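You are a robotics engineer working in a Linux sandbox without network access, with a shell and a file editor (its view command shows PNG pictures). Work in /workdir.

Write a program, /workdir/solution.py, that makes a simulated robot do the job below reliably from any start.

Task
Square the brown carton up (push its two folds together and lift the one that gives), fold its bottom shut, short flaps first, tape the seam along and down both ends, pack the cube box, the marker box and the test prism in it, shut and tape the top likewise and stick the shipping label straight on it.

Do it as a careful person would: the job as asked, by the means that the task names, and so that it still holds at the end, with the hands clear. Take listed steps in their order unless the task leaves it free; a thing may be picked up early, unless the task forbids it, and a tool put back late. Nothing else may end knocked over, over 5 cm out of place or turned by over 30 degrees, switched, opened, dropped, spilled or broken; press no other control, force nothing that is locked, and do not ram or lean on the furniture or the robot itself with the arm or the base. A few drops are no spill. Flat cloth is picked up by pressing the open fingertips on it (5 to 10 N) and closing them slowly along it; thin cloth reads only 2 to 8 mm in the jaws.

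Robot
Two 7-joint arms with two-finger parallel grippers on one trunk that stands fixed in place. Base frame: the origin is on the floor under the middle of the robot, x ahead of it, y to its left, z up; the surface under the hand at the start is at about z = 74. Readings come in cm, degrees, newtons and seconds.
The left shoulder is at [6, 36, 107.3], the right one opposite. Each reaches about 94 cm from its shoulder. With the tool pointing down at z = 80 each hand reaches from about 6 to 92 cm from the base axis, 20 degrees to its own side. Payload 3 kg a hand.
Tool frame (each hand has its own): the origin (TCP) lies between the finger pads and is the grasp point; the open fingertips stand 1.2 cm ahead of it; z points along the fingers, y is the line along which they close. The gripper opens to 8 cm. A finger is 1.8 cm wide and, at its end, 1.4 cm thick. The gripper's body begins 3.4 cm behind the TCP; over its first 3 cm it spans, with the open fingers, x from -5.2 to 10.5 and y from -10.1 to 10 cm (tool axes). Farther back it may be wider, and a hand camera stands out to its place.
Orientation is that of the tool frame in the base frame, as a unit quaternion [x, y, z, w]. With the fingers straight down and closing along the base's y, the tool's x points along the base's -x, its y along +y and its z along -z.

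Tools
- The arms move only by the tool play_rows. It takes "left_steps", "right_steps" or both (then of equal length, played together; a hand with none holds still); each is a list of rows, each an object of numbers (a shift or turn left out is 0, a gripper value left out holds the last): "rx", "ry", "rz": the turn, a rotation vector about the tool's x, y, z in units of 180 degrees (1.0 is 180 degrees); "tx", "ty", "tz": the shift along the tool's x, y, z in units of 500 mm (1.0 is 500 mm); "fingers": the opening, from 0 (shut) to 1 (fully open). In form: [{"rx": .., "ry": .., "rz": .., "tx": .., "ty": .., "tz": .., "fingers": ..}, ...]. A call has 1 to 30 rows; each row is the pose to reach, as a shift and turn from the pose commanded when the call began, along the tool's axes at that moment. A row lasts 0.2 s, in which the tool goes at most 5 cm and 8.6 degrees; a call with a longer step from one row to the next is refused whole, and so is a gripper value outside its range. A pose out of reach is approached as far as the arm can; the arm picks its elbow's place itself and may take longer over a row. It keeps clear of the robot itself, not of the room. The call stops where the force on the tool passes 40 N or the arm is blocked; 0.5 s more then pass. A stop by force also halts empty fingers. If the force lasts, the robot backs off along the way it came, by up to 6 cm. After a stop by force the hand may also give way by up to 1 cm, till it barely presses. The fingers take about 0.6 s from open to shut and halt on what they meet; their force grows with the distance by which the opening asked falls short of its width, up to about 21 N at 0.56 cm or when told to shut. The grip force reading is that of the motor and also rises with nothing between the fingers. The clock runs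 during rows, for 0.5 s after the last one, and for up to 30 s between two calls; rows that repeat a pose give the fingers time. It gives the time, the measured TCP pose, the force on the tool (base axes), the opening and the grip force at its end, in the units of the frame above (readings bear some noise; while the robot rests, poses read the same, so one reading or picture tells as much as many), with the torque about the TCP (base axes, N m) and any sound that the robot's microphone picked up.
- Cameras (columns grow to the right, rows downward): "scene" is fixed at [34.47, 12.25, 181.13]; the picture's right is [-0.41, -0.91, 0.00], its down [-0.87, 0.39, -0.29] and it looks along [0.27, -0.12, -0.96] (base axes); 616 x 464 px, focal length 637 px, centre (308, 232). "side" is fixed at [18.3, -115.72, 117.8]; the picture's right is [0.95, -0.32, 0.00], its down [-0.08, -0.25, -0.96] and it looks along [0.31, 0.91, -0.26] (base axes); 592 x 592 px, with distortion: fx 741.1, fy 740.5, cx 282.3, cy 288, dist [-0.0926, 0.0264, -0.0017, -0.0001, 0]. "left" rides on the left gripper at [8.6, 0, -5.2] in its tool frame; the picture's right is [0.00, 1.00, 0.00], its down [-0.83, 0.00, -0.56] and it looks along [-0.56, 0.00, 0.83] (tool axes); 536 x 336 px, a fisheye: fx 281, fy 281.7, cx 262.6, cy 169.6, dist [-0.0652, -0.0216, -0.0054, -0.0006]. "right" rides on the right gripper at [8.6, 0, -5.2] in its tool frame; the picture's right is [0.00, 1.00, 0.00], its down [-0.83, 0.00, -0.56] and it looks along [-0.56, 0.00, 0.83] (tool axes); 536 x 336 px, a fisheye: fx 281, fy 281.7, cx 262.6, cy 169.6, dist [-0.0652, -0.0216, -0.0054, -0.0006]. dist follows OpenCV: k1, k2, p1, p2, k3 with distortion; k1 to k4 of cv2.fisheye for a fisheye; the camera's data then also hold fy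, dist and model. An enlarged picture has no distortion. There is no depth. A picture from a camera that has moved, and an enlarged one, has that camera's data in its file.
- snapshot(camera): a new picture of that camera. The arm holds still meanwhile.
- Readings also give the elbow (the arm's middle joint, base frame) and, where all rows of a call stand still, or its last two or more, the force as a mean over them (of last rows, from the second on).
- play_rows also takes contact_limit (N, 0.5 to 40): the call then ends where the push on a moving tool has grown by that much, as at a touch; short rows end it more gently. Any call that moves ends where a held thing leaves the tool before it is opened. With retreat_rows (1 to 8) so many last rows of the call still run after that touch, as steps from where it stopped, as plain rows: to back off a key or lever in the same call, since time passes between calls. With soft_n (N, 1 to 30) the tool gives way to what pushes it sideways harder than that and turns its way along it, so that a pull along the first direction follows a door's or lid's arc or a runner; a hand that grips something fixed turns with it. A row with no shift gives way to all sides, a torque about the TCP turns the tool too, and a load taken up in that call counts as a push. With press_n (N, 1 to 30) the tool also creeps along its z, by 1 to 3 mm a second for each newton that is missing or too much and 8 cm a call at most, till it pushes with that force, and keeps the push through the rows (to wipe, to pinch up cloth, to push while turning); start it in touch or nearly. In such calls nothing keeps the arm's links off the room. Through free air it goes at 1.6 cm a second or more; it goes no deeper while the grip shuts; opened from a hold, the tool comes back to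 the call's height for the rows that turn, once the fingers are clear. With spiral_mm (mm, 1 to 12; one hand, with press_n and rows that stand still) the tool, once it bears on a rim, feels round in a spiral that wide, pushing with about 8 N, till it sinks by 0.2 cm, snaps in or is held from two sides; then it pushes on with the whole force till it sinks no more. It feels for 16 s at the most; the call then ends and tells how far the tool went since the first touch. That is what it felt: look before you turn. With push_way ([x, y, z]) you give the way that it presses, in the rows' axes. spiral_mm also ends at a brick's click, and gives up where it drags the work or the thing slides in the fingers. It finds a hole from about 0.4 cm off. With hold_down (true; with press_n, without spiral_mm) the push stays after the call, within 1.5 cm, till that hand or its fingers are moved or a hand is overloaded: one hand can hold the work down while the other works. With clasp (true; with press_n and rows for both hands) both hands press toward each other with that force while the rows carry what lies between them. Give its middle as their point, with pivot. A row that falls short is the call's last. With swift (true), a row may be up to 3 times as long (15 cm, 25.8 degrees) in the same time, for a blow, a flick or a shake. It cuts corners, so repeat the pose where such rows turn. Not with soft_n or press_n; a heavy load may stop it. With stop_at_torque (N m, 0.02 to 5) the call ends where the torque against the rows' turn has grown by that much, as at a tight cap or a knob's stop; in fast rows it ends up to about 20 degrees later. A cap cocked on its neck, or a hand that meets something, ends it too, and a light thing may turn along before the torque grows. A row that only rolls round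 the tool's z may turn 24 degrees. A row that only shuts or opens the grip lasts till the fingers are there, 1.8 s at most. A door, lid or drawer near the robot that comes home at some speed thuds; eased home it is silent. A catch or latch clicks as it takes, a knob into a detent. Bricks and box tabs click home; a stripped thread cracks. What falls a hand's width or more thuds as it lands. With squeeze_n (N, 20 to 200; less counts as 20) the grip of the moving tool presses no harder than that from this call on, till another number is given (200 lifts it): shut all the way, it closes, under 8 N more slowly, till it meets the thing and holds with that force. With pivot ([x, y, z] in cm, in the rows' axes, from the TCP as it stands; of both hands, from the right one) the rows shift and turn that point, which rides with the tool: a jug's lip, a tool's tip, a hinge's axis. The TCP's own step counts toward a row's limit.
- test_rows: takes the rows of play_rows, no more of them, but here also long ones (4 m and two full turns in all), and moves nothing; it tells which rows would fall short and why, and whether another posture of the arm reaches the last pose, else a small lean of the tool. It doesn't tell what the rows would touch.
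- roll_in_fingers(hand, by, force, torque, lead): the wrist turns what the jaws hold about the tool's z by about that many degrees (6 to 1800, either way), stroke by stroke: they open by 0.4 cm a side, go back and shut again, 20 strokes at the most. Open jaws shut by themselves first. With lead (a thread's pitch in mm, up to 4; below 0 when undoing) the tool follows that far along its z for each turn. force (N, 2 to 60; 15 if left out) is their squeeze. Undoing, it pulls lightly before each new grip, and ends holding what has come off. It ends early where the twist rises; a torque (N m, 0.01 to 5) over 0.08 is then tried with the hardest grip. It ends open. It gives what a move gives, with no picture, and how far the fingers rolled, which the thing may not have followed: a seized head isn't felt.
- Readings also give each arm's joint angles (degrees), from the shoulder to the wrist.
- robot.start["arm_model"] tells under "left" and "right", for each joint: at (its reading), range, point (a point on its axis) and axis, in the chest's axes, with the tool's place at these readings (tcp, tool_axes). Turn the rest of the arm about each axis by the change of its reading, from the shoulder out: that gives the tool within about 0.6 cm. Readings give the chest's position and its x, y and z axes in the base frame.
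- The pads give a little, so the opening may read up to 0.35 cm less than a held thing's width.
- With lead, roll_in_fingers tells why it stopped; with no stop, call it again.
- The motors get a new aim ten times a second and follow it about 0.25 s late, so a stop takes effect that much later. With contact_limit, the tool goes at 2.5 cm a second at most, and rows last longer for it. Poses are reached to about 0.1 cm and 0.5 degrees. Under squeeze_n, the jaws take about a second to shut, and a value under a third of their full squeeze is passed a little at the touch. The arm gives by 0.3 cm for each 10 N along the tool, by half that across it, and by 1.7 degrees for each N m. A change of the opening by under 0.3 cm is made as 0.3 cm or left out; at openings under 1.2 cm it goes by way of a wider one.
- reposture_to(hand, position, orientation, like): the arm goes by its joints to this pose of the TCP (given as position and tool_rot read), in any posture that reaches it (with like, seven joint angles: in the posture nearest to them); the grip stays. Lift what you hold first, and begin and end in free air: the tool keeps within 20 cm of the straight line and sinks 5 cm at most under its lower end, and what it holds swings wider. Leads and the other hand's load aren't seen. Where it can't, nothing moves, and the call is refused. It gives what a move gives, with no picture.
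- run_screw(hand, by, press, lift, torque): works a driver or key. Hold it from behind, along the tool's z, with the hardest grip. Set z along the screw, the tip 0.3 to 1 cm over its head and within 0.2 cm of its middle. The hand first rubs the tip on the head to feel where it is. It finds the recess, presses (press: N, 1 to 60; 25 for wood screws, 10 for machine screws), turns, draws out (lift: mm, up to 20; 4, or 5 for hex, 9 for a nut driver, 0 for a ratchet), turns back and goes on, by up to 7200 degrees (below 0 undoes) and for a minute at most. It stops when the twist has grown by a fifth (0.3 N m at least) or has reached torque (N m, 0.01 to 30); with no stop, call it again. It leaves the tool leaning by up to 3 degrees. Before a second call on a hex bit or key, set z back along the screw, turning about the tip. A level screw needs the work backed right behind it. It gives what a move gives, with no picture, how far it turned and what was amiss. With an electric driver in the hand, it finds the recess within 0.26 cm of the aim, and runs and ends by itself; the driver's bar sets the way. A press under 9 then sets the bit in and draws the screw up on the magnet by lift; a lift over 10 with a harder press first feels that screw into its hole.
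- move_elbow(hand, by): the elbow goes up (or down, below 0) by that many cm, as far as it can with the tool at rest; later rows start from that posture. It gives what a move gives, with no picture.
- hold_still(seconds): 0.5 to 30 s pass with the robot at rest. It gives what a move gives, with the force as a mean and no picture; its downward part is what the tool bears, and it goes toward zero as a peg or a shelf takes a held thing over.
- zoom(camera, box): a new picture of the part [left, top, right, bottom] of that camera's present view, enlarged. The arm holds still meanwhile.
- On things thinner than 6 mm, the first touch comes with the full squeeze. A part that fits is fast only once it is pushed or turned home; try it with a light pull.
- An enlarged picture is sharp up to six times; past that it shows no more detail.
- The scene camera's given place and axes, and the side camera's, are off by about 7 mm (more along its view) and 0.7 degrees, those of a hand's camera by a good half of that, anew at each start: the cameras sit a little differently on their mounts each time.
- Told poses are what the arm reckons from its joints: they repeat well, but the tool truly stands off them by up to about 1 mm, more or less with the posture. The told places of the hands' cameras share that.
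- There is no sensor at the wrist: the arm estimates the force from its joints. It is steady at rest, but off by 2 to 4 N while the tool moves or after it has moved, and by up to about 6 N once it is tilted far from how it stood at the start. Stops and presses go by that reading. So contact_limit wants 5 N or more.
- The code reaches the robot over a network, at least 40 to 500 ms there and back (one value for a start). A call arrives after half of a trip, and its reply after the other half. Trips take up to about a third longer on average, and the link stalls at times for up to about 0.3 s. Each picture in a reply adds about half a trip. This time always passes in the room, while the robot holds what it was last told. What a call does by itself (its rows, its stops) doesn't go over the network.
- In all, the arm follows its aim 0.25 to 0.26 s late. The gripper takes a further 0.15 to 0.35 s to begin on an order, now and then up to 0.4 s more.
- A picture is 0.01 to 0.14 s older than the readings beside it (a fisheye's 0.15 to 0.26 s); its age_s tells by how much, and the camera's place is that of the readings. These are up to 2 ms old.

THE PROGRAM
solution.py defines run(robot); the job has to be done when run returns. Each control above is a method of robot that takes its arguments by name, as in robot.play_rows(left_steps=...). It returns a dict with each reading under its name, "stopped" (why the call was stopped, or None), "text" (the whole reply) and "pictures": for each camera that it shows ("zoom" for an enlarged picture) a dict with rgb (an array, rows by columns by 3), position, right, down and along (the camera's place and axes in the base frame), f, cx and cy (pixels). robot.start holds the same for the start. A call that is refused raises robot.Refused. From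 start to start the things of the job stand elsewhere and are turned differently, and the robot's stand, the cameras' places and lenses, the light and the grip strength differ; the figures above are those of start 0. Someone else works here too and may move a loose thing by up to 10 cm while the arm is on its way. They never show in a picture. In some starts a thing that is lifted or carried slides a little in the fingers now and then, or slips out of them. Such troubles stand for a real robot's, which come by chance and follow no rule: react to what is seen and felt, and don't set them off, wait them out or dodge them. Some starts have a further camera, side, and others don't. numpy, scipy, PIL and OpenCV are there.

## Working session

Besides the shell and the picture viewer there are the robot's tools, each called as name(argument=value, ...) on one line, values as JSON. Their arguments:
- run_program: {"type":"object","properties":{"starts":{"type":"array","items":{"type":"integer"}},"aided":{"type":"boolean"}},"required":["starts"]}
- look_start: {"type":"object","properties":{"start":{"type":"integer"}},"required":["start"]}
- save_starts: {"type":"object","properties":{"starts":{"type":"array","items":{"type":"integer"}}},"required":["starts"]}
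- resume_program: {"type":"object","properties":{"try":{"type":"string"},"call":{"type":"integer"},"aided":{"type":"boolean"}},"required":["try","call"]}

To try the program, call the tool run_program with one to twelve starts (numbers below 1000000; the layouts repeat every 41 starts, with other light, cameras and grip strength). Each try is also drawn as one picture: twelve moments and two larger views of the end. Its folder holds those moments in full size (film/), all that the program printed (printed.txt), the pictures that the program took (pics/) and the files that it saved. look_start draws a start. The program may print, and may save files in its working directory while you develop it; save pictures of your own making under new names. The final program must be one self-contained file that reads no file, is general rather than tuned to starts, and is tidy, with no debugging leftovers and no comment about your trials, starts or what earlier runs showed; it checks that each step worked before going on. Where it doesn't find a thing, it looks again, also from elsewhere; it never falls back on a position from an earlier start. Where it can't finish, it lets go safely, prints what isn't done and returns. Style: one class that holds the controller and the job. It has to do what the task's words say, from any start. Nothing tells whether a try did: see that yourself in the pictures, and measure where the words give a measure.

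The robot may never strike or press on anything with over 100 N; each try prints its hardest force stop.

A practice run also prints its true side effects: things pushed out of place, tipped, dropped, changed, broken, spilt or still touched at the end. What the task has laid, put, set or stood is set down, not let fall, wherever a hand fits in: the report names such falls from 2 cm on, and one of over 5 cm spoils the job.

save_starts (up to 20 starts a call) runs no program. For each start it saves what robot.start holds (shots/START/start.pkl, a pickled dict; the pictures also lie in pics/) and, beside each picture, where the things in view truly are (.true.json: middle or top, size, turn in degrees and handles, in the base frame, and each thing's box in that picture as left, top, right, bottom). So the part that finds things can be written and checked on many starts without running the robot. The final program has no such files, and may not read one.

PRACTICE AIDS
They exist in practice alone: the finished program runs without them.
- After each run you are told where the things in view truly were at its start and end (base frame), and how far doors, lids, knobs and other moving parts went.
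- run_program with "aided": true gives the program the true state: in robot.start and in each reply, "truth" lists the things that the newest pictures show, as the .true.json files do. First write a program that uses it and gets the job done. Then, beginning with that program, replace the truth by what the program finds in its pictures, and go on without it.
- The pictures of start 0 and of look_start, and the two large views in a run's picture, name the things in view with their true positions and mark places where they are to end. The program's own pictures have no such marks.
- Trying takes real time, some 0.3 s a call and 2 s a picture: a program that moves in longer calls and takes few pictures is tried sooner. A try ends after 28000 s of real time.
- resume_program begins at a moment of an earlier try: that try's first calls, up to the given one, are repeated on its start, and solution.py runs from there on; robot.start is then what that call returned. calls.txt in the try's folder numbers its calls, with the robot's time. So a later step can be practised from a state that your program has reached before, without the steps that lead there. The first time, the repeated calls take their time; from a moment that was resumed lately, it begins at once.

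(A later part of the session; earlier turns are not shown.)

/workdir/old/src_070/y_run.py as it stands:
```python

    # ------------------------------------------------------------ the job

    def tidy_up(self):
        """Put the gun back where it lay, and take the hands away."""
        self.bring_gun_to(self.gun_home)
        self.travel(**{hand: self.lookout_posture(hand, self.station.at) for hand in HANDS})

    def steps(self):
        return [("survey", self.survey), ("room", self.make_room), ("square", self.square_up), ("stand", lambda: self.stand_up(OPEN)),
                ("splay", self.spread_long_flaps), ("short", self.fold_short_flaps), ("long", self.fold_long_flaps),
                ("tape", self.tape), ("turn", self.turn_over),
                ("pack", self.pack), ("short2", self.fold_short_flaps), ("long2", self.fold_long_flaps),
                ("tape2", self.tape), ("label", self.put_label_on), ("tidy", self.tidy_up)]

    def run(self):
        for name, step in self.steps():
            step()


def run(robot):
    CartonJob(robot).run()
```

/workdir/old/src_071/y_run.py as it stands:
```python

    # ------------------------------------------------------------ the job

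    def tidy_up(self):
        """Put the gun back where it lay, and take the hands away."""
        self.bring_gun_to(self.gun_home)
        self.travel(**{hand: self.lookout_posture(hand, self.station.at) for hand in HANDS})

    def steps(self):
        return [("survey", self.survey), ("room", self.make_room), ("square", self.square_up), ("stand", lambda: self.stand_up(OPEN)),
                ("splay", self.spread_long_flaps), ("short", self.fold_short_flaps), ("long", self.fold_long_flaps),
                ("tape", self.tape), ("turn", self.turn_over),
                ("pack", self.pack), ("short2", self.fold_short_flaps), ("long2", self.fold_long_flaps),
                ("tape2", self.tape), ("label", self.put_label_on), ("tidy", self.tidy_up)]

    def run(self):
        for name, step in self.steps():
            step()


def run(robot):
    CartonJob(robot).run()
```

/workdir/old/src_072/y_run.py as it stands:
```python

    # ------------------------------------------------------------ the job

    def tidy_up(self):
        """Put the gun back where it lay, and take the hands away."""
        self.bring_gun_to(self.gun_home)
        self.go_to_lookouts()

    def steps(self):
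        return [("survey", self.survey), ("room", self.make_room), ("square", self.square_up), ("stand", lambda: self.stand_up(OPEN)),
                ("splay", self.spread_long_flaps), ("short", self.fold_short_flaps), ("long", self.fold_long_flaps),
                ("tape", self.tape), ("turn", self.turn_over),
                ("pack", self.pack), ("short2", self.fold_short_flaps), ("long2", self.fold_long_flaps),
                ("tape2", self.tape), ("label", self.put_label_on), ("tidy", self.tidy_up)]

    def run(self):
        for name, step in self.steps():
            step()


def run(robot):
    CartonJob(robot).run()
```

```bash
cd /workdir; cat /tmp/d1.txt | tail -30; cat /tmp/d2.txt | tail -30; wc -l src/*.py; cat mk
```

```text
0 xe 39.333333333333336 st [ 54.33 -13.  ] legs 140 cpu 33 
1 xe 52.333333333333336 st [ 62.83 -11.  ] legs 154 cpu 31 tape:grasp_gun cost 23 | pack:DRAG cube [0. 7.] 0 | pack:DRAG mark [-2. -3.] 30
2 xe 30.666666666666657 st [ 50.17 -13.  ] legs 157 cpu 41 tape:grasp_gun cost 22 | turn:clasp cost 35
3 xe 44.33333333333333 st [ 57.83 -11.  ] legs 146 cpu 34 
4 xe 38.66666666666666 st [ 53.67 -13.  ] legs 158 cpu 33 pack:DRAG cube [-2.  3.] 0
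20 xe 39.00000000000001 st [ 54. -13.] legs 148 cpu 34 pack:DRAG mark [-2. -3.] 0
21 xe 39.333333333333336 st [ 54.33 -13.  ] legs 149 cpu 28 
22 xe 44.0 st [ 57.5 -15. ] legs 152 cpu 39 tape:grasp_gun cost 24 | pack:DRAG test [-2.  3.] 0
23 xe 39.333333333333336 st [ 54.33 -13.  ] legs 151 cpu 31 
24 xe 37.66666666666667 st [ 54.17 -13.  ] legs 145 cpu 36 square:open_walls left ball28 marker box -0
   255 src/a_head.py
   240 src/b_vision.py
   334 src/c_robot.py
   380 src/d_look.py
   256 src/e_square.py
   150 src/f_fold.py
   316 src/g_tape.py
   153 src/h_pack.py
   107 src/i_label.py
    57 src/y_run.py
  2248 total
#!/usr/bin/env python
"""./mk [first=STAGE] [last=STAGE] [from=RUNDIR:STAGE] [quiet] [final] [extra.py]"""
import sys,glob,base64,pickle,types
o=dict(a.split('=') if '=' in a else (a,1) for a in sys.argv[1:])
src=''.join(open(f).read() for f in sorted(glob.glob('/workdir/src/*.py')))
if 'final' not in o:
    st=None
    if 'from' in o:
        d,s=o['from'].split(':'); d=glob.glob(f'/workdir/runs/{d}*')[0]; S=pickle.load(open(f'{d}/state_{s}.pkl','rb'))
        for c in S['camera'].values(): c.rgb=c.rgb*0
        import zlib
        st=base64.b64encode(zlib.compress(pickle.dumps(S))).decode(); print('resume',d.split('/')[-1],'call',S['ncall'])
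    src+=open('/workdir/aid.py').read().replace('base64.b64decode(STATE)','__import__("zlib").decompress(base64.b64decode(STATE))')
    src+=f'\nFIRST,LAST,STATE,LOUD,LOUDPLAN,HOVER={o.get("first")!r},{o.get("last")!r},{st!r},{"quiet" not in o},{"plans" in o},{"hover" in o}\n'
    for k in o:
        if k.endswith('.py'): src+=open('/workdir/'+k).read()
compile(src,'solution.py','exec'); open('/workdir/solution.py','w').write(src)
```

```bash
cd /workdir; ./mk from=073_start34:square first=stand last=long; cat src/a_head.py src/e_square.py
```

```text
resume 073_start34 call 62
"""Erect a carton, pack it, tape it shut and label it, with two arms and their hand cameras.

Lengths are in cm and angles in degrees, in the robot's base frame. A pose is (position, axes).
"""
import re
from contextlib import suppress
from types import SimpleNamespace

import cv2
import numpy as np
from scipy.spatial.transform import Rotation

X, Y, Z = np.eye(3)
HANDS = ("left", "right")
TABLE, TABLE_LENGTH = 74.0, 124.0
TIP = 1.2  # the fingertips stand this far ahead of the TCP
GIVE = 0.03  # an arm gives way by this much for each newton

# The carton: inner length and width, height of its walls, width of its flaps, thickness of the card.
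LENGTH, WIDTH, WALL, FLAP, SHORT_FLAP, CARD = 22.0, 16.0, 10.1, 8.0, 7.65, 0.35
LID = WALL + 2 * CARD  # height of the shut carton
STATION_YAW = -40.0  # heading of the seam while the carton is folded and packed
SQUEEZE = 0.5  # each hand aims this far into a wall that it clasps


class Stopped(RuntimeError):
    """A move did not go as it should; the step may be tried again."""


class Unseen(RuntimeError):
    """The pictures do not show what was looked for."""


# ---------------------------------------------------------------- geometry

def vec(*values):
    return np.array(values, float)


def unit(v):
    return np.asarray(v, float) / np.linalg.norm(v)


def sin(angle):
    return np.sin(np.radians(angle))


def cos(angle):
    return np.cos(np.radians(angle))


def wrap(angle, period=360.0):
    return (angle + period / 2) % period - period / 2


def heading(v):
    return np.degrees(np.arctan2(v[1], v[0]))


def turn(axis, angle):
    return Rotation.from_rotvec(unit(axis) * np.radians(angle)).as_matrix()


def frame(z, x=None, y=None):
    """Axes with the given z, and with x or y as near as can be to the one given."""
    z = unit(z)
    x = unit(x - z * (x @ z)) if y is None else unit(np.cross(y, z))
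    return np.column_stack([x, np.cross(z, x), z])


def leaning(side, lean):
    """Direction of fingers that point down from a hand which leans toward `side`."""
    return -Z * cos(lean) - side * sin(lean)


def shifted(pose, by):
    return (pose[0] + by, *pose[1:])


def angle_between(a, b):
    return np.degrees(np.arccos(np.clip((np.trace(a.T @ b) - 1) / 2, -1, 1)))


def blend(a, b, count):
    """`count` even steps from pose a to pose b."""
    twist = Rotation.from_matrix(a[1].T @ b[1]).as_rotvec()
    return [(a[0] + (b[0] - a[0]) * f, a[1] @ Rotation.from_rotvec(twist * f).as_matrix(), *b[2:])
            for f in np.arange(1, count + 1) / count]


def in_steps(paths, step, swing):
    """Cut paths of equal length, whose poses are reached together, into short steps."""
    out = {hand: [path[0]] for hand, path in paths.items()}
    for i in range(1, len(next(iter(paths.values())))):
        need = max(max(np.linalg.norm(p[i][0] - p[i - 1][0]) / step, angle_between(p[i - 1][1], p[i][1]) / swing)
                   for p in paths.values())
        for hand, path in paths.items():
            out[hand] += blend(path[i - 1], path[i], max(1, int(np.ceil(need - 1e-3))))
    return out


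def joined(*parts):
    """Moves of one hand or both, which follow each other, as a path of the same length for each hand."""
    paths = {hand: [next(part[hand][0] for part in parts if hand in part)]
             for hand in HANDS if any(hand in part for part in parts)}
    for part in parts:
        count = max(map(len, part.values()))
        for hand, path in paths.items():
            path += part.get(hand, [])
            path += path[-1:] * (count - len(part.get(hand, [])))
    return paths


def stretch(paths, first, last):
    return {hand: path[first:last] for hand, path in paths.items()}


def block(middle, axes, size):
    """A cuboid, as an obstacle."""
    return np.asarray(middle, float), axes, np.asarray(size, float) / 2


def slab(points):
    """The cuboid with these eight corners, which come in the order that corners() gives."""
    edges = points[[4, 2, 1]] - points[0]
    return block(points.mean(0), frame(edges[2], x=edges[0]), np.linalg.norm(edges, axis=1))


def corners(box):
    signs = np.array([(i, j, k) for i in (-1, 1) for j in (-1, 1) for k in (-1, 1)])
    return box[0] + (signs * box[2]) @ box[1].T


def distance_to(points, box):
    d = np.abs((points - box[0]) @ box[1]) - box[2]
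    return np.linalg.norm(np.maximum(d, 0), axis=-1) + np.minimum(d.max(-1), 0)


def place(x, y, yaw, **more):
    """Where a thing stands on the table."""
    axes = turn(Z, yaw)
    return SimpleNamespace(at=vec(x, y, TABLE), yaw=yaw, axes=axes, u=axes[:, 0], v=axes[:, 1], **more)


# ---------------------------------------------------------------- kinematics

# Spheres (place in the tool frame, radius) that cover the hand; the last eight stand for what it holds.
HAND_BALLS = [((0, 0, -13), 4.5), ((0, -6, -12.5), 3), ((0, -7.3, -6.7), 3.4), ((0, -2.5, -6.7), 3.4),
              ((0, 2.5, -6.7), 3.4), ((0, 7.3, -6.7), 3.4), ((9.3, 0, -6.3), 1.9), ((5.5, 0, -8), 1.2),
              ((-3.6, 0, -6.2), 2.1), ((0, -3.6, -1), 2.2), ((0, 3.6, -1), 2.2)] + [((0, 0, -1), 2)] * 8
LINK_BALLS = 18


def arm_model(data, origin, axes):
    """Joint axes of one arm in the base frame, and spheres that cover its links."""
    point = np.array(data["point"]) @ axes + origin
    axis = np.array([unit(a) for a in data["axis"]]) @ axes
    tcp = np.array(data["tcp"]) @ axes + origin
    tool = Rotation.from_matrix((np.array(data["tool_axes"]) @ axes).T).as_matrix()
    fore, bulge = axis[4] * np.sign(axis[4] @ (point[4] - point[3])), -axis[5]
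    balls = [(1, point[1] + 5.5 * axis[1], 6.5), (1, point[1] - 5.5 * axis[1], 6.5), (1, (point[1] + point[2]) / 2, 6),
             (2, point[2], 6), (2, point[3] + 5.5 * axis[3], 6.2), (3, point[3] - 5.5 * axis[3], 6.2),
             (3, point[4] - 36 * fore, 6), (4, point[4] - 27 * fore, 6), (4, point[4] - 19 * fore + 3 * bulge, 5.5),
             (4, point[4] - 10 * fore + 8 * bulge, 4), (4, point[4] + 8.5 * bulge, 5.3), (5, point[4], 5.4),
             (5, tcp - 24.5 * tool[:, 2], 5), (5, tcp - 18.5 * tool[:, 2], 5), (4, point[4] + 4.3 * bulge, 5.4)]
    balls += [(3, point[3] + share * (point[4] - point[3]), 6.5) for share in (0.35, 0.55, 0.75)]
    balls += [(6, tcp + tool @ at, radius) for at, radius in HAND_BALLS]
    link, ball, radius = map(np.array, zip(*balls))
    return SimpleNamespace(zero=np.array(data["at"]), limits=np.array(data["range"]), point=point, axis=axis,
                           skew=np.array([np.cross(np.eye(3), a) for a in axis]), tcp=tcp, tool=tool,
                           link=link, ball=ball, radius=radius.astype(float))


def chain(arm, q):
    """Turn and shift of each link, for many postures at once."""
    a = np.radians(q - arm.zero)[:, :, None, None]
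    own = np.eye(3) + np.sin(a) * arm.skew + (1 - np.cos(a)) * (arm.skew @ arm.skew)
    offset = arm.point - (own @ arm.point[:, :, None])[..., 0]
    axes, shift = own.copy(), offset.copy()
    for i in range(1, 7):
        shift[:, i] = shift[:, i - 1] + (axes[:, i - 1] @ offset[:, i, :, None])[..., 0]
        axes[:, i] = axes[:, i - 1] @ own[:, i]
    return axes, shift


def tool_pose(arm, q):
    axes, shift = chain(arm, q[None])
    return axes[0, 6] @ arm.tcp + shift[0, 6], axes[0, 6] @ arm.tool


def arm_balls(arm, q):
    axes, shift = chain(arm, q.reshape(-1, 7))
    balls = (axes[:, arm.link] @ arm.ball[:, :, None])[..., 0] + shift[:, arm.link]
    return balls.reshape(*q.shape[:-1], -1, 3)


def jacobian(arm, q):
    """Place and axes of the tool, and how they change with each joint; 30 cm count as much as a radian."""
    axes, shift = chain(arm, q)
    tcp = axes[:, 6] @ arm.tcp + shift[:, 6]
    point, axis = (axes @ arm.point[:, :, None])[..., 0] + shift, (axes @ arm.axis[:, :, None])[..., 0]
    return tcp, axes[:, 6] @ arm.tool, np.concatenate([np.cross(axis, tcp[:, None] - point) / 30, axis], 2)


def agility(arm, q):
    """How far each posture is from one in which the tool can't move some way."""
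    jac = jacobian(arm, q.reshape(-1, 7))[2]
    return np.sqrt(np.abs(np.linalg.eigvalsh(jac.transpose(0, 2, 1) @ jac)[:, 0])).reshape(q.shape[:-1])


def solve(arm, q, pose, rounds=3):
    """Least joint motions that take the postures q to the pose, and how far each falls short."""
    for _ in range(rounds):
        tcp, axes, jac = jacobian(arm, q)
        error = np.hstack([(pose[0] - tcp) / 30, Rotation.from_matrix(pose[1] @ axes.transpose(0, 2, 1)).as_rotvec()])
        size = np.linalg.norm(error, axis=1)
        error *= np.minimum(1, 0.4 / (size + 1e-9))[:, None]
        change = jac @ np.linalg.solve(jac.transpose(0, 2, 1) @ jac + 1e-3 * np.eye(6), error[..., None])
        q = np.clip(q + np.degrees(change[..., 0]), *arm.limits.T)
    return q, size * 30


def postures(arm, pose, near):
    """Distinct postures that reach the pose."""
    random = np.random.default_rng(0)
    q = arm.limits.mean(1) + random.uniform(-0.45, 0.45, (300, 7)) * np.ptp(arm.limits, axis=1)
    q[:, 3] = random.uniform(70, 150, len(q))
    q[:40] = near + random.normal(0, 1, (40, 7)) * np.linspace(0, 40, 40)[:, None]
    q, short = solve(arm, q, pose, 30)
    q = q[short < 0.05]
    return q[np.sort(np.unique(np.round(q / 11), axis=0, return_index=True)[1])]


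def follow(arm, q, poses):
    """How the postures q go along the poses, and how far each falls short at worst."""
    trace, worst = [], np.zeros(len(q))
    for pose in poses:
        q, short = solve(arm, q, pose)
        trace.append(q)
        worst = np.maximum(worst, short)
    return np.array(trace), worst


def ball_gap(a, a_radius, b, b_radius):
    """Gaps between two sets of spheres, pair by pair."""
    squared = (a * a).sum(-1)[..., None] + (b * b).sum(-1)[..., None, :] - 2 * a @ np.swapaxes(b, -1, -2)
    return np.sqrt(np.maximum(squared, 0)) - a_radius[:, None] - b_radius


def hand_gap(poses, boxes):
    """Least gap between a hand at these poses and the boxes."""
    at, radius = map(np.array, zip(*HAND_BALLS[:9], HAND_BALLS[-1]))
    balls = np.array([pose[0] + at @ pose[1].T for pose in poses])
    return min((distance_to(balls, box) - radius).min() for box in boxes)

    # ------------------------------------------------------------ making room

    def footprint_gap(self, spot, low, high, boxes):
        """Least gap between a rectangle about a place on the table and the boxes."""
        grid = np.stack(np.meshgrid(np.linspace(low[0], high[0], 14), np.linspace(low[1], high[1], 10), [1.0]), -1)
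        points = spot.at + grid.reshape(-1, 3) @ spot.axes.T
        return min(distance_to(points, box).min() for box in boxes)

    def choose_station(self):
        """Where the carton is folded, taped and packed: in easy reach, clear of all else."""
        boxes = self.boxes("carton")

        def cost(spot):
            x, y, _ = spot.at
            crowd = 16.5 - min(distance_to(spot.at + Z, box) for box in boxes)
            home = 16 - min(distance_to(spot.at + Z, box) for box in gun_boxes(self.gun_home))
            behind = 23 - (self.leaflet.at - spot.at) @ self.leaflet.u if self.leaflet else 0
            return (max(crowd, 0) ** 2 + max(home, 0) ** 2 + max(behind, 0) ** 2 / 4 + max(self.near_edge + 14 - x, 0) ** 2 / 4
                    + (x - 54) ** 2 / 60 + ((x - 54) / 7) ** 4 + (y + 13 - 0.75 * max(x - 54, 0)) ** 2 / 30)

        rows = self.near_edge + np.arange(10.5, 32, 1.5)
        self.station = min((place(x, y, STATION_YAW) for x in rows for y in range(-19, -4, 2)), key=cost)

    def squaring_cost(self, flat, boxes):
        """How much the things about it are in the way of squaring the carton up at that place."""
        hands = [self.backstop(flat, 3), shifted(self.backstop(flat, 25), -1.5 * flat.u),
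                 shifted(self.cradle(flat, 2), 2.7 * flat.u), self.cradle(flat, 25)]
        wall = flat.at + np.array([(-11.5 - h, v, h) for h in (3, 7.5) for v in np.linspace(-13, 13, 9)]) @ flat.axes.T
        gaps = (hand_gap(hands, boxes) - 1.2, self.footprint_gap(flat, (-11, -13.2), (27, 13.2), boxes) - 0.5,
                min(distance_to(wall, box).min() for box in boxes) - 1)
        overhang = self.near_edge - 3 - min((flat.at + flat.axes @ (u, -13, 0))[0] for u in (-11, 27))
        return sum(min(gap, 0) ** 2 for gap in gaps) + max(overhang, 0) ** 2 / 10 + max(abs(flat.yaw + 82) - 24, 0) / 5

    def best_flat_place(self, boxes):
        """The place for the flat carton that costs least, with the way to it, and that cost."""
        now = self.carton
        middle = now.at + 8 * now.u

        def between(goal, share):
            yaw = now.yaw + (goal.yaw - now.yaw) * share
            return place(*(middle + (goal.at + 8 * goal.u - middle) * share - 8 * turn(Z, yaw)[:, 0])[:2], yaw)

        def cost(goal):
            return (self.squaring_cost(goal, boxes) + 0.15 + np.linalg.norm(goal.at + 8 * goal.u - middle) / 60
                    + abs(goal.yaw - now.yaw) / 200)

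        goals = [place(x, y, yaw) for x in self.near_edge + np.arange(12, 32, 3) for y in range(-22, 1, 3) for yaw in range(-100, -55, 10)]
        ranked = sorted(((cost(goal), i) for i, goal in enumerate(goals)))[:25]
        options = [(self.squaring_cost(now, boxes), [])]
        for value, i in ranked:
            way = [between(goals[i], share) for share in np.linspace(0, 1, 7)[1:]]
            swept = min(self.footprint_gap(spot, (-11, -13.2), (27, 13.2), boxes) for spot in way)
            options.append((value + max(-swept, 0) ** 2, way))
        return min(options, key=lambda option: option[0])

    def make_room(self):
        """Slide the tape gun aside, and the flat carton to a free place if the work needs that."""
        self.bring_gun_to(self.gun_place())
        self.choose_station()
        self.look_at_lying(2)
        for _ in range(3):
            way = self.best_flat_place(self.boxes("carton"))[1]
            if not way:
                return
            self.attempt(self.drag_flat, way)
            self.look_at_lying(2)
            if self.squaring_cost(self.carton, self.boxes("carton")) < 0.8:
                return

    def drag_flat(self, way):
        """Press both hands on the flat carton and take it along the way."""
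        def path(along, across, camera):
            steps = [(self.carton, 12), (self.carton, 2), *((flat, 0.3) for flat in [self.carton, *way])]
            return [(flat.at + flat.axes @ (along, across, height + TIP), frame(-Z, x=flat.axes @ camera), 4) for flat, height in steps]

        choices = [{"left": path(along, across, left), "right": path(21, across, right)}
                   for along, across in ((-5, 0), (-5, -9), (-5, 9)) for left, right in ((-Y, -Y), (-X, -Y), (-Y, X), (-X, X))]
        choices.sort(key=lambda paths: -min(1.0, hand_gap(sum(paths.values(), []), self.boxes("carton"))))
        paths = self.first_in_reach(choices)
        self.prepare(paths)
        self.move(**stretch(paths, 1, 2))
        self.move(step=0.5, **stretch(paths, 2, 3))
        self.move(step=1.2, swing=4, **stretch(paths, 3, None))
        self.withdraw(left=10 * Z, right=10 * Z)
        self.note_carton(way[-1], lying_shape(2))

    # ------------------------------------------------------------ squaring up

    @staticmethod
    def backstop(flat, lean):
        """The left fingertips on the table against the fold that stays down."""
        axes = frame(leaning(-flat.u, lean), x=-flat.u)
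        return flat.at - flat.u * LENGTH / 2 + Z * (0.25 + 1.8 * sin(lean)) + axes @ (0.9, 0, -TIP), axes, 5

    @staticmethod
    def cradle(flat, opening):
        """The outer right finger at the fold that lifts; from half way up, the inner one bears on the top wall."""
        axes = frame(leaning(flat.u, np.interp(opening, (45, 75), (22, 6.2))), y=-flat.u)
        push = np.interp(opening, (14, 45, 80, 95), (1.5, 0.15, 0.15, 0))
        press = np.interp(opening, (62, 78, 86, 105), (0, 0.6, 0.6, 0.15))
        tip = flat.at + flat.u * (LENGTH / 2 + WIDTH * cos(opening) - push) + Z * (0.1 + WIDTH * sin(opening) - press)
        return tip + axes @ (0, 2, -TIP), axes, 4

    def square_up(self):
        """Open the carton, and take it past square for long enough that it stays square."""
        for _ in range(5):
            if self.carton.opening > 84:
                return
            self.attempt(self.open_walls)
            self.note_carton(self.carton, lying_shape(90) + lying_shape(60))
            self.look_at_lying(88, 55, 20)
        if self.carton.opening < 78:
            raise RuntimeError("the carton does not stay square")

    def open_walls(self):
        flat = self.carton
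        start = 2 if flat.opening < 5 else flat.opening
        first = np.linspace(start, 88, 28)
        beside = shifted(self.cradle(flat, start), flat.u * np.interp(start, (14, 45), (2.7, 1.4)) + Z * 0.6 * (start > 62))
        right = [shifted(beside, 12 * Z), shifted(beside, 2 * Z), beside] + [self.cradle(flat, a) for a in (start, *first)]
        past = [self.cradle(flat, a) for a in np.linspace(88, 133, 16)]
        stop = [shifted(self.backstop(flat, np.interp(a, (14, 50), (3, 25))), -flat.u * np.interp(a, (78, 88), (0, 0.5)))
                for a in (start, *first)]
        outside = shifted(stop[0], -0.6 * flat.u)
        left = [shifted(outside, 12 * Z - 3 * flat.u), shifted(outside, 2 * Z - 0.5 * flat.u), outside] + stop
        away = [shifted(stop[-1], Z - flat.u), shifted(stop[-1], 5 * Z - 3 * flat.u),
                (stop[-1][0] + 22 * Z - 13 * flat.u, self.backstop(flat, 10)[1])]
        self.prepare({"left": left + away, "right": right + right[-1:] * 3 + past})
        self.move(left=left[:2], right=right[:2])
        self.move(step=0.6, left=left[2:3], right=right[2:3])
        self.move(step=0.4, left=left[3:4], right=right[3:4])
        self.move(step=1, left=left[4:], right=right[4:])
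        self.move(step=2, left=away)
        self.move(step=1, right=past)
        self.wait(30)
        self.move(step=1, right=[shifted(self.cradle(flat, a), Z * np.interp(a, (92, 110), (0.55, 0))) for a in np.linspace(133, 88, 14)])
        self.withdraw(right=7 * Z + flat.u)

    # ------------------------------------------------------------ moving the carton between both hands

    @staticmethod
    def clasp_paths(start, goal, roll, tilts):
        """Both hands' poses to take the carton to the goal between the pads of their outer fingers.

        They press the end walls under the upper edge; to roll the carton toward its y, at the corner toward its -y.
        """
        middle = np.vstack(start.shape[::3]).mean(0)
        hull = np.vstack(start.shape) - middle
        top = np.vstack(start.shape[::3])[:, 2].max() - middle[2]
        lean, spot = (24, vec(0, 1.4 - WIDTH / 2, top - 1.5)) if roll else (17, vec(0, 0, top - 1.6))
        paths, up = {}, 1 if roll else 0
        for hand, out, tilt, camera in zip(HANDS, (-X, X), tilts, (1, -1)):
            tool = turn(X, tilt) @ frame(leaning(out, lean), x=camera * Y)
            pad = tool @ (0, 4 * np.sign(tool[:, 1] @ out), TIP)

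            def pose(share, lift, off):
                axes = turn(Z, start.yaw + wrap(goal.yaw - start.yaw) * share) @ turn(X, -roll * share)
                at = (start.at + start.axes @ middle) * (1 - share) ** 2 + goal.at * share * (2 - share)
                at[2] = TABLE - (hull @ axes.T)[:, 2].min() + lift
                return at + axes @ (spot + out * (LENGTH / 2 + CARD + off) - pad), axes @ tool, 8

            paths[hand] = [shifted(pose(0, 0, 2), 7 * Z), pose(0, 0, 1.5), pose(0, 0, 0.7), pose(0, 0, -SQUEEZE),
                           *(pose(share, up, -SQUEEZE) for share in np.linspace(0, 1, 13)),
                           pose(1, 0, -SQUEEZE), pose(1, 0, 1.2), shifted(pose(1, 0, 2), 7 * Z)]
        return paths

    def clasp(self, goals, shape_then, roll, tilts):
        """Take the carton to whichever of the goals suits the arms best."""
        start = self.carton
        choices = [(goal, self.clasp_paths(start, goal, roll, pair)) for goal in goals for pair in tilts]
        goal, paths = choices[self.prepare(*(paths for _, paths in choices))]
        self.move(step=2, **stretch(paths, 0, 3))
        before = self.force("left") - self.force("right")
        self.move(step=0.3, rest=3, **stretch(paths, 3, 4))
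        if (self.force("left") - self.force("right") - before) @ start.u > -6:
            raise Stopped("the hands did not meet the carton")
        self.move(step=1.2, swing=4, **stretch(paths, 4, -3))
        self.move(step=0.3, **stretch(paths, -3, -2))
        self.move(step=0.6, rest=0, **stretch(paths, -2, -1))
        self.note_carton(place(*goal.at[:2], goal.yaw), shape_then)
        self.move(step=2.5, rest=0, **stretch(paths, -1, None))

    def standing_paths(self, lying, far):
        """Ways for a hand that pinches the upper flap at the end toward -y to stand the carton on its other end."""
        goal, half = self.station, WIDTH / 2 * sin(lying.opening) + CARD
        middle = lying.at + Z * half + lying.u * WIDTH / 2 * cos(lying.opening)
        pinch = vec(WIDTH / 2 * cos(lying.opening), -11.3, half - CARD / 2)
        hull = cuboid((-11.4, -WALL / 2 - FLAP, -half), (11.4, hinge_height(far) - WALL / 2, half))

        def path(dip, camera):
            def pose(share, lift):
                axes = turn(Z, lying.yaw + wrap(goal.yaw - lying.yaw) * share ** 2) @ turn(X, -90 * min(1, share * 1.2))
                at = middle + (goal.at - middle) * share ** 2
                at[2] = TABLE - (hull @ axes.T)[:, 2].min() + lift
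                return at + axes @ pinch, axes @ turn(X, -dip * max(0, 1 - share * 3)) @ frame(Y, x=camera)

            grasp = pose(0, 0)
            before = shifted(grasp, -5 * grasp[1][:, 2])
            return [shifted(before, 4 * Z), before, grasp,
                    *(pose(share, 1.5 * min(1, share * 4)) for share in np.linspace(0, 1, 13)[1:]), pose(1, 0)]

        return [{"right": path(dip, camera)} for dip in (10, 22) for camera in (-X, X)]

    def pinch_and_stand(self, far):
        choices = self.standing_paths(self.carton, far)
        poses = choices[self.prepare(*choices)]["right"]
        self.move(step=2, right=[(*pose, 4.5) for pose in poses[:3]])
        self.grip(right=0)
        if self.opening("right") > 0.05:
            self.move(step=1.5, swing=4, right=poses[3:-1])
            self.move(step=0.4, right=poses[-1:])
            self.note_carton(self.station, upright_shape(90, far, OPEN))
        self.grip(right=3)
        self.withdraw(right=-7 * self.aim["right"][1][:, 2])

    def place_to_stand_up(self, far):
        """The lying carton, turned on the spot just so far that the right hand gets at its end with ease.

        It isn't shifted, as that would fold it up again.
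        """
        carton = self.carton
        spots = [place(*carton.at[:2], yaw, opening=carton.opening)
                 for yaw in (carton.yaw, -55, -40, -25, -10) if yaw == carton.yaw or yaw > carton.yaw + 8]
        return next((spot for spot in spots if min(self.plan(**paths)[0] for paths in self.standing_paths(spot, far)) < 6.5),
                    spots[-1])

    def turn_lying(self, yaw):
        self.attempt(self.clasp, [place(*self.carton.at[:2], yaw)], self.carton.shape, 0, ((0, 0), (0, 25), (-20, 25)))

    def stand_up(self, far):
        """Stand the lying carton at the station, on its end toward +y, whose flaps are as given."""
        for _ in range(7):
            sagged = self.carton.opening < 70
            yaw = min(self.carton.yaw, -60) if sagged else self.place_to_stand_up(far).yaw
            if abs(yaw - self.carton.yaw) > 8:
                self.turn_lying(yaw)
            elif sagged:
                self.square_up()
            else:
                self.attempt(self.pinch_and_stand, far)
                if self.seen(self.look_at_upright, far, OPEN):
                    self.lower = far
                    return
            self.look_at_lying(88, 60, far=far)
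        raise RuntimeError("the carton could not be stood up")

    def turn_over(self):
        """Lay the carton on its side, taped end away from the right hand, and stand it on that end."""
        for _ in range(3):
            x, y, _ = self.station.at
            goals = [place(min(x, max(58, self.near_edge + 13)), min(y, -14), yaw) for yaw in (-35, -50, -68)]
            self.attempt(self.clasp, goals, lying_shape(90, SHUT), 90, ((25, 78),))
            if self.seen(self.look_at_lying, 90, far=SHUT):
                return self.stand_up(SHUT)
            self.look_at_upright(OPEN, SHUT)
        raise RuntimeError("the carton could not be turned over")
```

```bash
cd /workdir; cat aid.py; cat src/y_run.py
```

```text
# ================================================================ development wrapper
import pickle, base64, traceback, time as _time
np.set_printoptions(precision=1, suppress=True, linewidth=200)


class Aid(CartonJob):
    def setup(self):
        self.T, self.ncall, self.saved, self.stage = {}, getattr(self, "ncall", 0), [], ""
        self.sounds, self.barred, self.taken_at = [], [], getattr(self, 'taken_at', {})
        for arm in self.arm.values():
            if len(arm.link) == 36:
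                arm.link, arm.radius = np.insert(arm.link, 14, 4), np.insert(arm.radius, 14, 5.4)
                arm.ball = np.insert(arm.ball, 14, arm.point[4] - 4.3 * arm.axis[5], axis=0)
                arm.ball[10], arm.radius[10] = arm.point[4] - 8.5 * arm.axis[5], 5.3

    def call(self, control, **a):
        try:
            r = CartonJob.call(self, control, **a)
        except self.robot.Refused as e:
            self.say("REFUSED %s %s %s: %s" % (control, a.get("hand"), np.round(a.get("like", 0)), str(e)[:200]), LOUDPLAN or control == "play_rows"); raise
        except Stopped as e:
            self.ncall += 1; self.say("!! %d %s: %s" % (self.ncall, e, self.now["stopped"])); raise
        self.ncall += 1
        for t in r.get("truth") or []:
            name = t["name"].replace("brown carton ", ""); old = self.T.get(name)
            if old and "centre" in t and (name in ITEMS and self.stage != "pack" and "2" not in self.stage and self.stage not in ("label", "tidy") or name == "label feeder") \
                    and np.linalg.norm(np.subtract(t["centre"], old["centre"])) > 1:
                self.say("JUMP %s %s -> %s calls %d..%d" % (name, old["centre"], t["centre"], old["n"], self.ncall))
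            self.T[name] = dict(t, n=self.ncall)
        skip = ("stops so far", "stopped in", "time", "left_", "right_", "chest", "left joints", "right joints")
        extra = [l for l in r["text"].split("\n") if not l.startswith(skip)]
        if control in ("play_rows", "reposture_to", "hold_still", "move_elbow"):
            line = "%d %s t%.0f " % (self.ncall, control[:4], r["time"]) + " ".join(
                "%s%s F%s g%.2f q%s" % (h[0], self.pose(h)[0], self.force(h), self.opening(h), self.joints(h).round().astype(int)) for h in HANDS)
            LOG.write(line + (" !%s %s" % (r["stopped"], extra) if r["stopped"] or extra else "") + "\n"); LOG.flush()
            usual = r["stopped"] and ("as much as was asked" in r["stopped"] or "held thing left" in r["stopped"])
            if r["stopped"] and not usual or [e for e in extra if "heard" not in e] or "thud" in r["text"]:
                self.say("! %d %s %s" % (self.ncall, (r["stopped"] or "")[:90], " ".join(extra)[:120]))
        return r

    def say(self, text, loud=True):
        LOG.write("## " + text + "\n"); LOG.flush()
        if loud: print(text)

    def develop(self, hand, picture):
        view = CartonJob.develop(self, hand, picture)
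        self.saved.append((self.ncall, self.stage, hand, picture, {k: v for k, v in self.now.items() if k not in ("pictures", "truth")},
                           {k: t for k, t in self.T.items() if t["n"] == self.ncall}))
        return view

    def plan(self, keep=None, **paths):
        cost, traces = CartonJob.plan(self, keep, **paths)
        self.costs = getattr(self, "costs", []) + [cost]
        self.say("plan %s %.1f %s" % (list(paths), cost, [t[0].round().astype(int) for t in traces.values()]), False)
        return cost, traces

    def prepare(self, *choices):
        self.costs = []
        try:
            best = CartonJob.prepare(self, *choices)
            import sys; who = sys._getframe(1).f_code.co_name
            if HOVER and who in ("open_walls", "drag_flat", "clasp", "pinch_and_stand", "at_long_flaps", "fold_short_flap", "swivel", "lay_tape", "stow_item", "stick_label"):
                for hand in choices[best]:
                    self.picture(hand); self.saved[-1] += (who, self.carton)
                t = self.T.get("inside"); self.say("hover %s est %s y%.0f | %s" % (who, self.carton.at[:2], self.carton.yaw, self.true_carton()), False)
                self.in_hand(who)
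            return best
        finally:
            if min(self.costs) > 12: self.say("costs %s" % np.minimum(self.costs, 999).round().astype(int), LOUDPLAN)

    def in_hand(self, tag):
        for hand in HANDS:
            t = self.T.get({"tape gun": "red tape gun", "label": "shipping label"}.get(self.held[hand], self.held[hand]))
            if t and t["n"] > self.ncall - 3:
                p, R = self.pose(hand)
                if self.held[hand] == "tape gun":
                    G = lambda x: GUN_GRIP[0] + GUN_GRIP[1] @ R.T @ (np.ravel(x)[:3] - p)
                    self.say("gun %s handle %s centre %s" % (tag, G(t.get("handles", t["centre"])), G(t["centre"])), LOUD)
                else:
                    self.say("held %s %s y%s t%s" % (self.held[hand], R.T @ (t["centre"] - p), t["yaw"], t["tilt"]), LOUD)

    def attempt(self, action, *a, **k):
        def told():
            try: action(*a, **k)
            except Stopped as e:
                self.say("STOPPED %d in %s: %s" % (self.ncall, action.__name__, str(e)[:150])); raise
        return CartonJob.attempt(self, told)

    def lay_tape(self):
        self.sounds = []; n = self.ncall
        CartonJob.lay_tape(self)
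        if HOVER: self.call("snapshot", camera="right"); self.in_hand("after")

    def bare_stretches(self):
        b = CartonJob.bare_stretches(self); self.say("bare %d" % b, LOUD or b); return b

    def lies_in_carton(self, name):
        b = CartonJob.lies_in_carton(self, name); self.say("in carton %s %s" % (b, self.true_items()), LOUD or not b); return b

    def label_skew(self):
        s = CartonJob.label_skew(self); t = self.T["shipping label"]
        self.say("skew %.1f true %s %.0f" % (s, (vec(*t["centre"]) - self.carton.at) @ self.carton.axes, wrap(t["yaw"] + 90 - self.T["brown carton"]["yaw"]))); return s

    def true_carton(self):
        T = {k: t for k, t in self.T.items() if t["n"] > self.ncall - 3}
        o = ""
        if "brown carton" in T: t = T["brown carton"]; o += "C%s y%.0f t%d " % (t["centre"], t["yaw"], t["tilt"])
        if "inside" in T: o += "I%s " % T["inside"]["top"]
        o += "w%s " % [T[k + " wall"]["now"] for k in ("left", "right") if k + " wall" in T][:1]
        for e in ("bottom", "top"):
            o += e[0] + ",".join("%.0f" % T[k]["now"] if k in T else "-" for k in (s + " " + e + " flap" for s in ("front", "right", "back", "left"))) + " "
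        return o

    def look_at_carton(self, *a, **k):
        try:
            c = CartonJob.look_at_carton(self, *a, **k)
        except RuntimeError:
            self.say("LOST " + self.true_carton()); raise
        self.say("saw %s y%.1f o%.1f f%s s%.2f | %s" % (c.at[:2], c.yaw, c.opening, c.flaps.round(), c.score, self.true_carton()), False)
        return c

    def find_item(self, views, name):
        f, t = CartonJob.find_item(self, views, name), self.T.get(name)
        if self.stage != "survey":
            self.say("item %s %s true %s" % (name, f and "%s y%.0f s%.2f" % (f.at[:2], f.yaw, f.score), t and (t["centre"], t["yaw"])), LOUD)
        return f

    def true_items(self):
        c = self.carton
        return " ".join("%s%s y%.0f t%s" % (n[:4], (vec(*t["centre"]) - c.at) @ c.axes, wrap(t["yaw"] - c.yaw, 180), t.get("tilt"))
                        for n, t in self.T.items() if n in ITEMS and t["n"] > self.ncall - 3)

    def survey(self):
        CartonJob.survey(self)
        o = "tab %.0f %.0f %.0f leaf %s cam %s %s" % (self.near_edge, self.left_end, self.right_end, self.leaflet and self.leaflet.at[:2],
                                                      self.camera["left"].error, self.camera["right"].error)
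        for f, n, dy, per in [(self.carton, "brown carton", 0, 360), (self.gun, "red tape gun", 0, 360), (self.label, "shipping label", -90, 360)] + [
                (self.items.get(n), n, 90 * (n == "test prism"), 180) for n in ITEMS]:
            t = self.T.get(n)
            o += " %s:" % n[-6:] + ("NONE" if f is None else "-" if t is None else "%s%.0f" % (
                f.at[:2] - np.ravel(t.get("handles", t["centre"]))[:2], wrap(f.yaw - t["yaw"] - dy, per)))
        self.say(o, LOUD)

    def stages(self):
        return list(zip("survey room square stand splay short long tape turn pack short2 long2 tape2 label tidy".split(), self.steps().values()))

    def state(self):
        return {k: v for k, v in vars(self).items() if k not in ("robot", "now", "saved", "T")}

    def run(self):
        steps = self.stages(); names = [n for n, _ in steps]; done = []
        try:
            for name, step in steps[names.index(FIRST) if FIRST else 0:names.index(LAST) + 1 if LAST else None]:
                self.stage = name; t0 = _time.process_time()
                step()
                pickle.dump(self.state(), open("state_%s.pkl" % name, "wb"))
                self.say("== %s call %d t %.0f cpu %.0f" % (name, self.ncall, self.now["time"], _time.process_time() - t0), False); done.append("%s %d" % (name, self.ncall))
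        except Exception as e:
            self.say("FAILED in %s call %d: %s" % (self.stage, self.ncall, traceback.format_exc()[-420:] if not isinstance(e, RuntimeError) else e))
            LOG.write(traceback.format_exc()); LOG.flush()
            pickle.dump(self.state(), open("state_failed.pkl", "wb"))
            if isinstance(e, RuntimeError): self.give_up()
        print("done:", ", ".join(done))
        pickle.dump(self.saved, open("views.pkl", "wb"))


def run(robot):
    global LOG
    LOG = open("log.txt", "w")
    if STATE:
        job = Aid.__new__(Aid); vars(job).update(pickle.loads(base64.b64decode(STATE))); job.robot, job.now = robot, robot.start
    else:
        job = Aid(robot)
    job.setup()
    job.run()

    # ------------------------------------------------------------ the job

    def put_back(self, hand):
        """Set what the hand holds down where it was taken."""
        if self.held[hand]:
            pose = self.taken_at[hand]
            self.prepare({hand: [shifted(pose, 14 * Z), pose]})
            self.try_move(step=0.5, options={"contact_limit": 8}, **{hand: [pose]})
            self.carry(hand)
            self.grip(**{hand: min(self.opening(hand) + 2.5, 8)})
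            self.back_off()

    def tidy_up(self):
        """Put the gun back where it lay, and take the hands away."""
        if self.gun_home:
            self.bring_gun_to(self.gun_home)
            self.go_to_lookouts()

    def give_up(self):
        for action in (self.back_off, lambda: self.put_back("left"), lambda: self.put_back("right"), self.tidy_up):
            with suppress(RuntimeError, self.robot.Refused):
                action()

    def steps(self):
        return {
            "find the things": self.survey,
            "make room": self.make_room,
            "square the carton up": self.square_up,
            "stand it bottom up": lambda: self.stand_up(OPEN),
            "spread the bottom's long flaps": self.spread_long_flaps,
            "fold the bottom's short flaps": self.fold_short_flaps,
            "fold the bottom's long flaps": self.fold_long_flaps,
            "tape the bottom": self.tape,
            "turn the carton over": self.turn_over,
            "pack it": self.pack,
            "fold the top's short flaps": self.fold_short_flaps,
            "fold the top's long flaps": self.fold_long_flaps,
            "tape the top": self.tape,
            "stick the label on": self.put_label_on,
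            "put the tape gun back": self.tidy_up,
        }

    def run(self):
        steps = self.steps()
        for number, step in enumerate(steps.values()):
            try:
                step()
            except (RuntimeError, self.robot.Refused) as trouble:
                self.give_up()
                print(f"Stopped, as {trouble}. Not done: {'; '.join(list(steps)[number:])}.")
                return
        print("The carton is packed, taped and labelled.")


def run(robot):
    CartonJob(robot).run()
```

resume_program(try="073_start34", call=62, aided=true)

```text
start 34: the program ran to its end; ended at 426 s after 80 calls; force stops 0; side effects: none; picture: runs/076_start34/film.png
truly, at the start (base frame, cm): brown carton middle [50.2, -4.2, 74.2], turned -89.0 degrees; cube box middle [31.5, 7.1, 75.5], turned 51.0 degrees; brown carton inside top [45.7, -4.3, 82.3], turned -89.0 degrees; marker box middle [41.9, 14.7, 75.7], turned 106.0 degrees; test prism middle [36.3, 29.3, 75.8], turned -48.0 degrees; shipping label middle [62.5, 16.6, 81.5], turned -114.0 degrees; brown carton back wall middle [50.5, -20.2, 75.1], turned to 178.0 degrees (shut 90.0, open 0.0); label feeder middle [64.9, 15.5, 77.7], turned -114.0 degrees; brown carton back bottom flap middle [41.4, -20.4, 75.1], turned to 0.0 degrees (shut 90.0, open 0.0); brown carton back top flap middle [59.6, -20.0, 75.1], turned to 0.0 degrees (shut 90.0, open 0.0); brown carton right wall middle [50.6, -23.2, 74.5], turned to 2.0 degrees (shut 90.0, open 0.0); brown carton left wall middle [50.1, -1.2, 74.8], turned to 2.0 degrees (shut 90.0, open 0.0); brown carton front bottom flap middle [41.0, -4.4, 74.2], turned to 0.0 degrees (shut 90.0, open 0.0); brown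 carton front top flap middle [59.3, -4.0, 74.2], turned to 0.0 degrees (shut 90.0, open 0.0); brown carton right bottom flap middle [41.8, -23.4, 74.5], turned to -0.0 degrees (shut 90.0, open 0.0); brown carton right top flap middle [59.3, -23.0, 74.5], turned to -0.0 degrees (shut 90.0, open 0.0)
truly, at the end (base frame, cm): brown carton middle [45.2, -18.6, 87.1], turned -41.0 degrees; cube box middle [31.5, 7.1, 75.5], turned 51.0 degrees; brown carton inside top [50.5, -12.4, 91.6], turned -41.0 degrees; marker box middle [41.9, 14.7, 75.7], turned 106.0 degrees; test prism middle [36.3, 29.3, 75.8], turned -48.0 degrees; shipping label middle [62.5, 16.6, 81.5], turned -114.0 degrees; brown carton front bottom flap middle [47.2, -16.2, 94.8], turned to 50.3 degrees (shut 90.0, open 0.0); brown carton left bottom flap middle [45.2, -7.9, 91.8], turned to 90.8 degrees (shut 90.0, open 0.0); brown carton left wall middle [42.1, -5.2, 87.1], turned to 88.8 degrees (shut 90.0, open 0.0); brown carton back bottom flap middle [54.1, -8.7, 94.9], turned to 48.5 degrees (shut 90.0, open 0.0); brown carton right bottom flap middle [56.1, -17.1, 91.8], turned to 90.9 degrees (shut 90.0, open 0.0); brown carton back wall middle [56.0, -6.4, 87.1], turned to 91.2 degrees (shut 90.0, open 0.0); brown carton right wall middle [59.1, -19.8, 87.1], turned to 88.8 degrees (shut 90.0, open 0.0); brown carton left top flap middle [42.1, -5.2, 78.4], turned to -0.0 degrees (shut 90.0, open 0.0); brown carton front top flap middle [45.2, -18.6, 78.0], turned to 1.0 degrees (shut 90.0, open 0.0); brown carton back top flap middle [56.0, -6.5, 78.0], turned to 1.8 degrees (shut 90.0, open 0.0)
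truly, parts that move: brown carton back wall turns from 90 (shut) to 0 (open) degrees: 178 at the start, 89.1 to 178 on the way, 91.2 at the end; brown carton back bottom flap turns from 90 (shut) to 0 (open) degrees: 0 at the start, -94.2 to 87.2 on the way, 48.5 at the end; brown carton back top flap turns from 90 (shut) to 0 (open) degrees: 0 at the start, 0 to 1.8 on the way, 1.8 at the end; brown carton right wall turns from 90 (shut) to 0 (open) degrees: 2 at the start, 2 to 90.9 on the way, 88.8 at the end; brown carton left wall turns from 90 (shut) to 0 (open) degrees: 2 at the start, 2 to 90.9 on the way, 88.8 at the end; brown carton front bottom flap turns from 90 (shut) to 0 (open) degrees: 0 at the start, -90.5 to 87.6 on the way, 50.3 at the end; brown carton front top flap turns from 90 (shut) to 0 (open) degrees: 0 at the start, -0.4 to 1.6 on the way, 1 at the end; brown carton right bottom flap turns from 90 (shut) to 0 (open) degrees: -0 at the start, -0 to 150.5 on the way, 90.9 at the end
done: stand 89, splay 99, short 127, long 142
```

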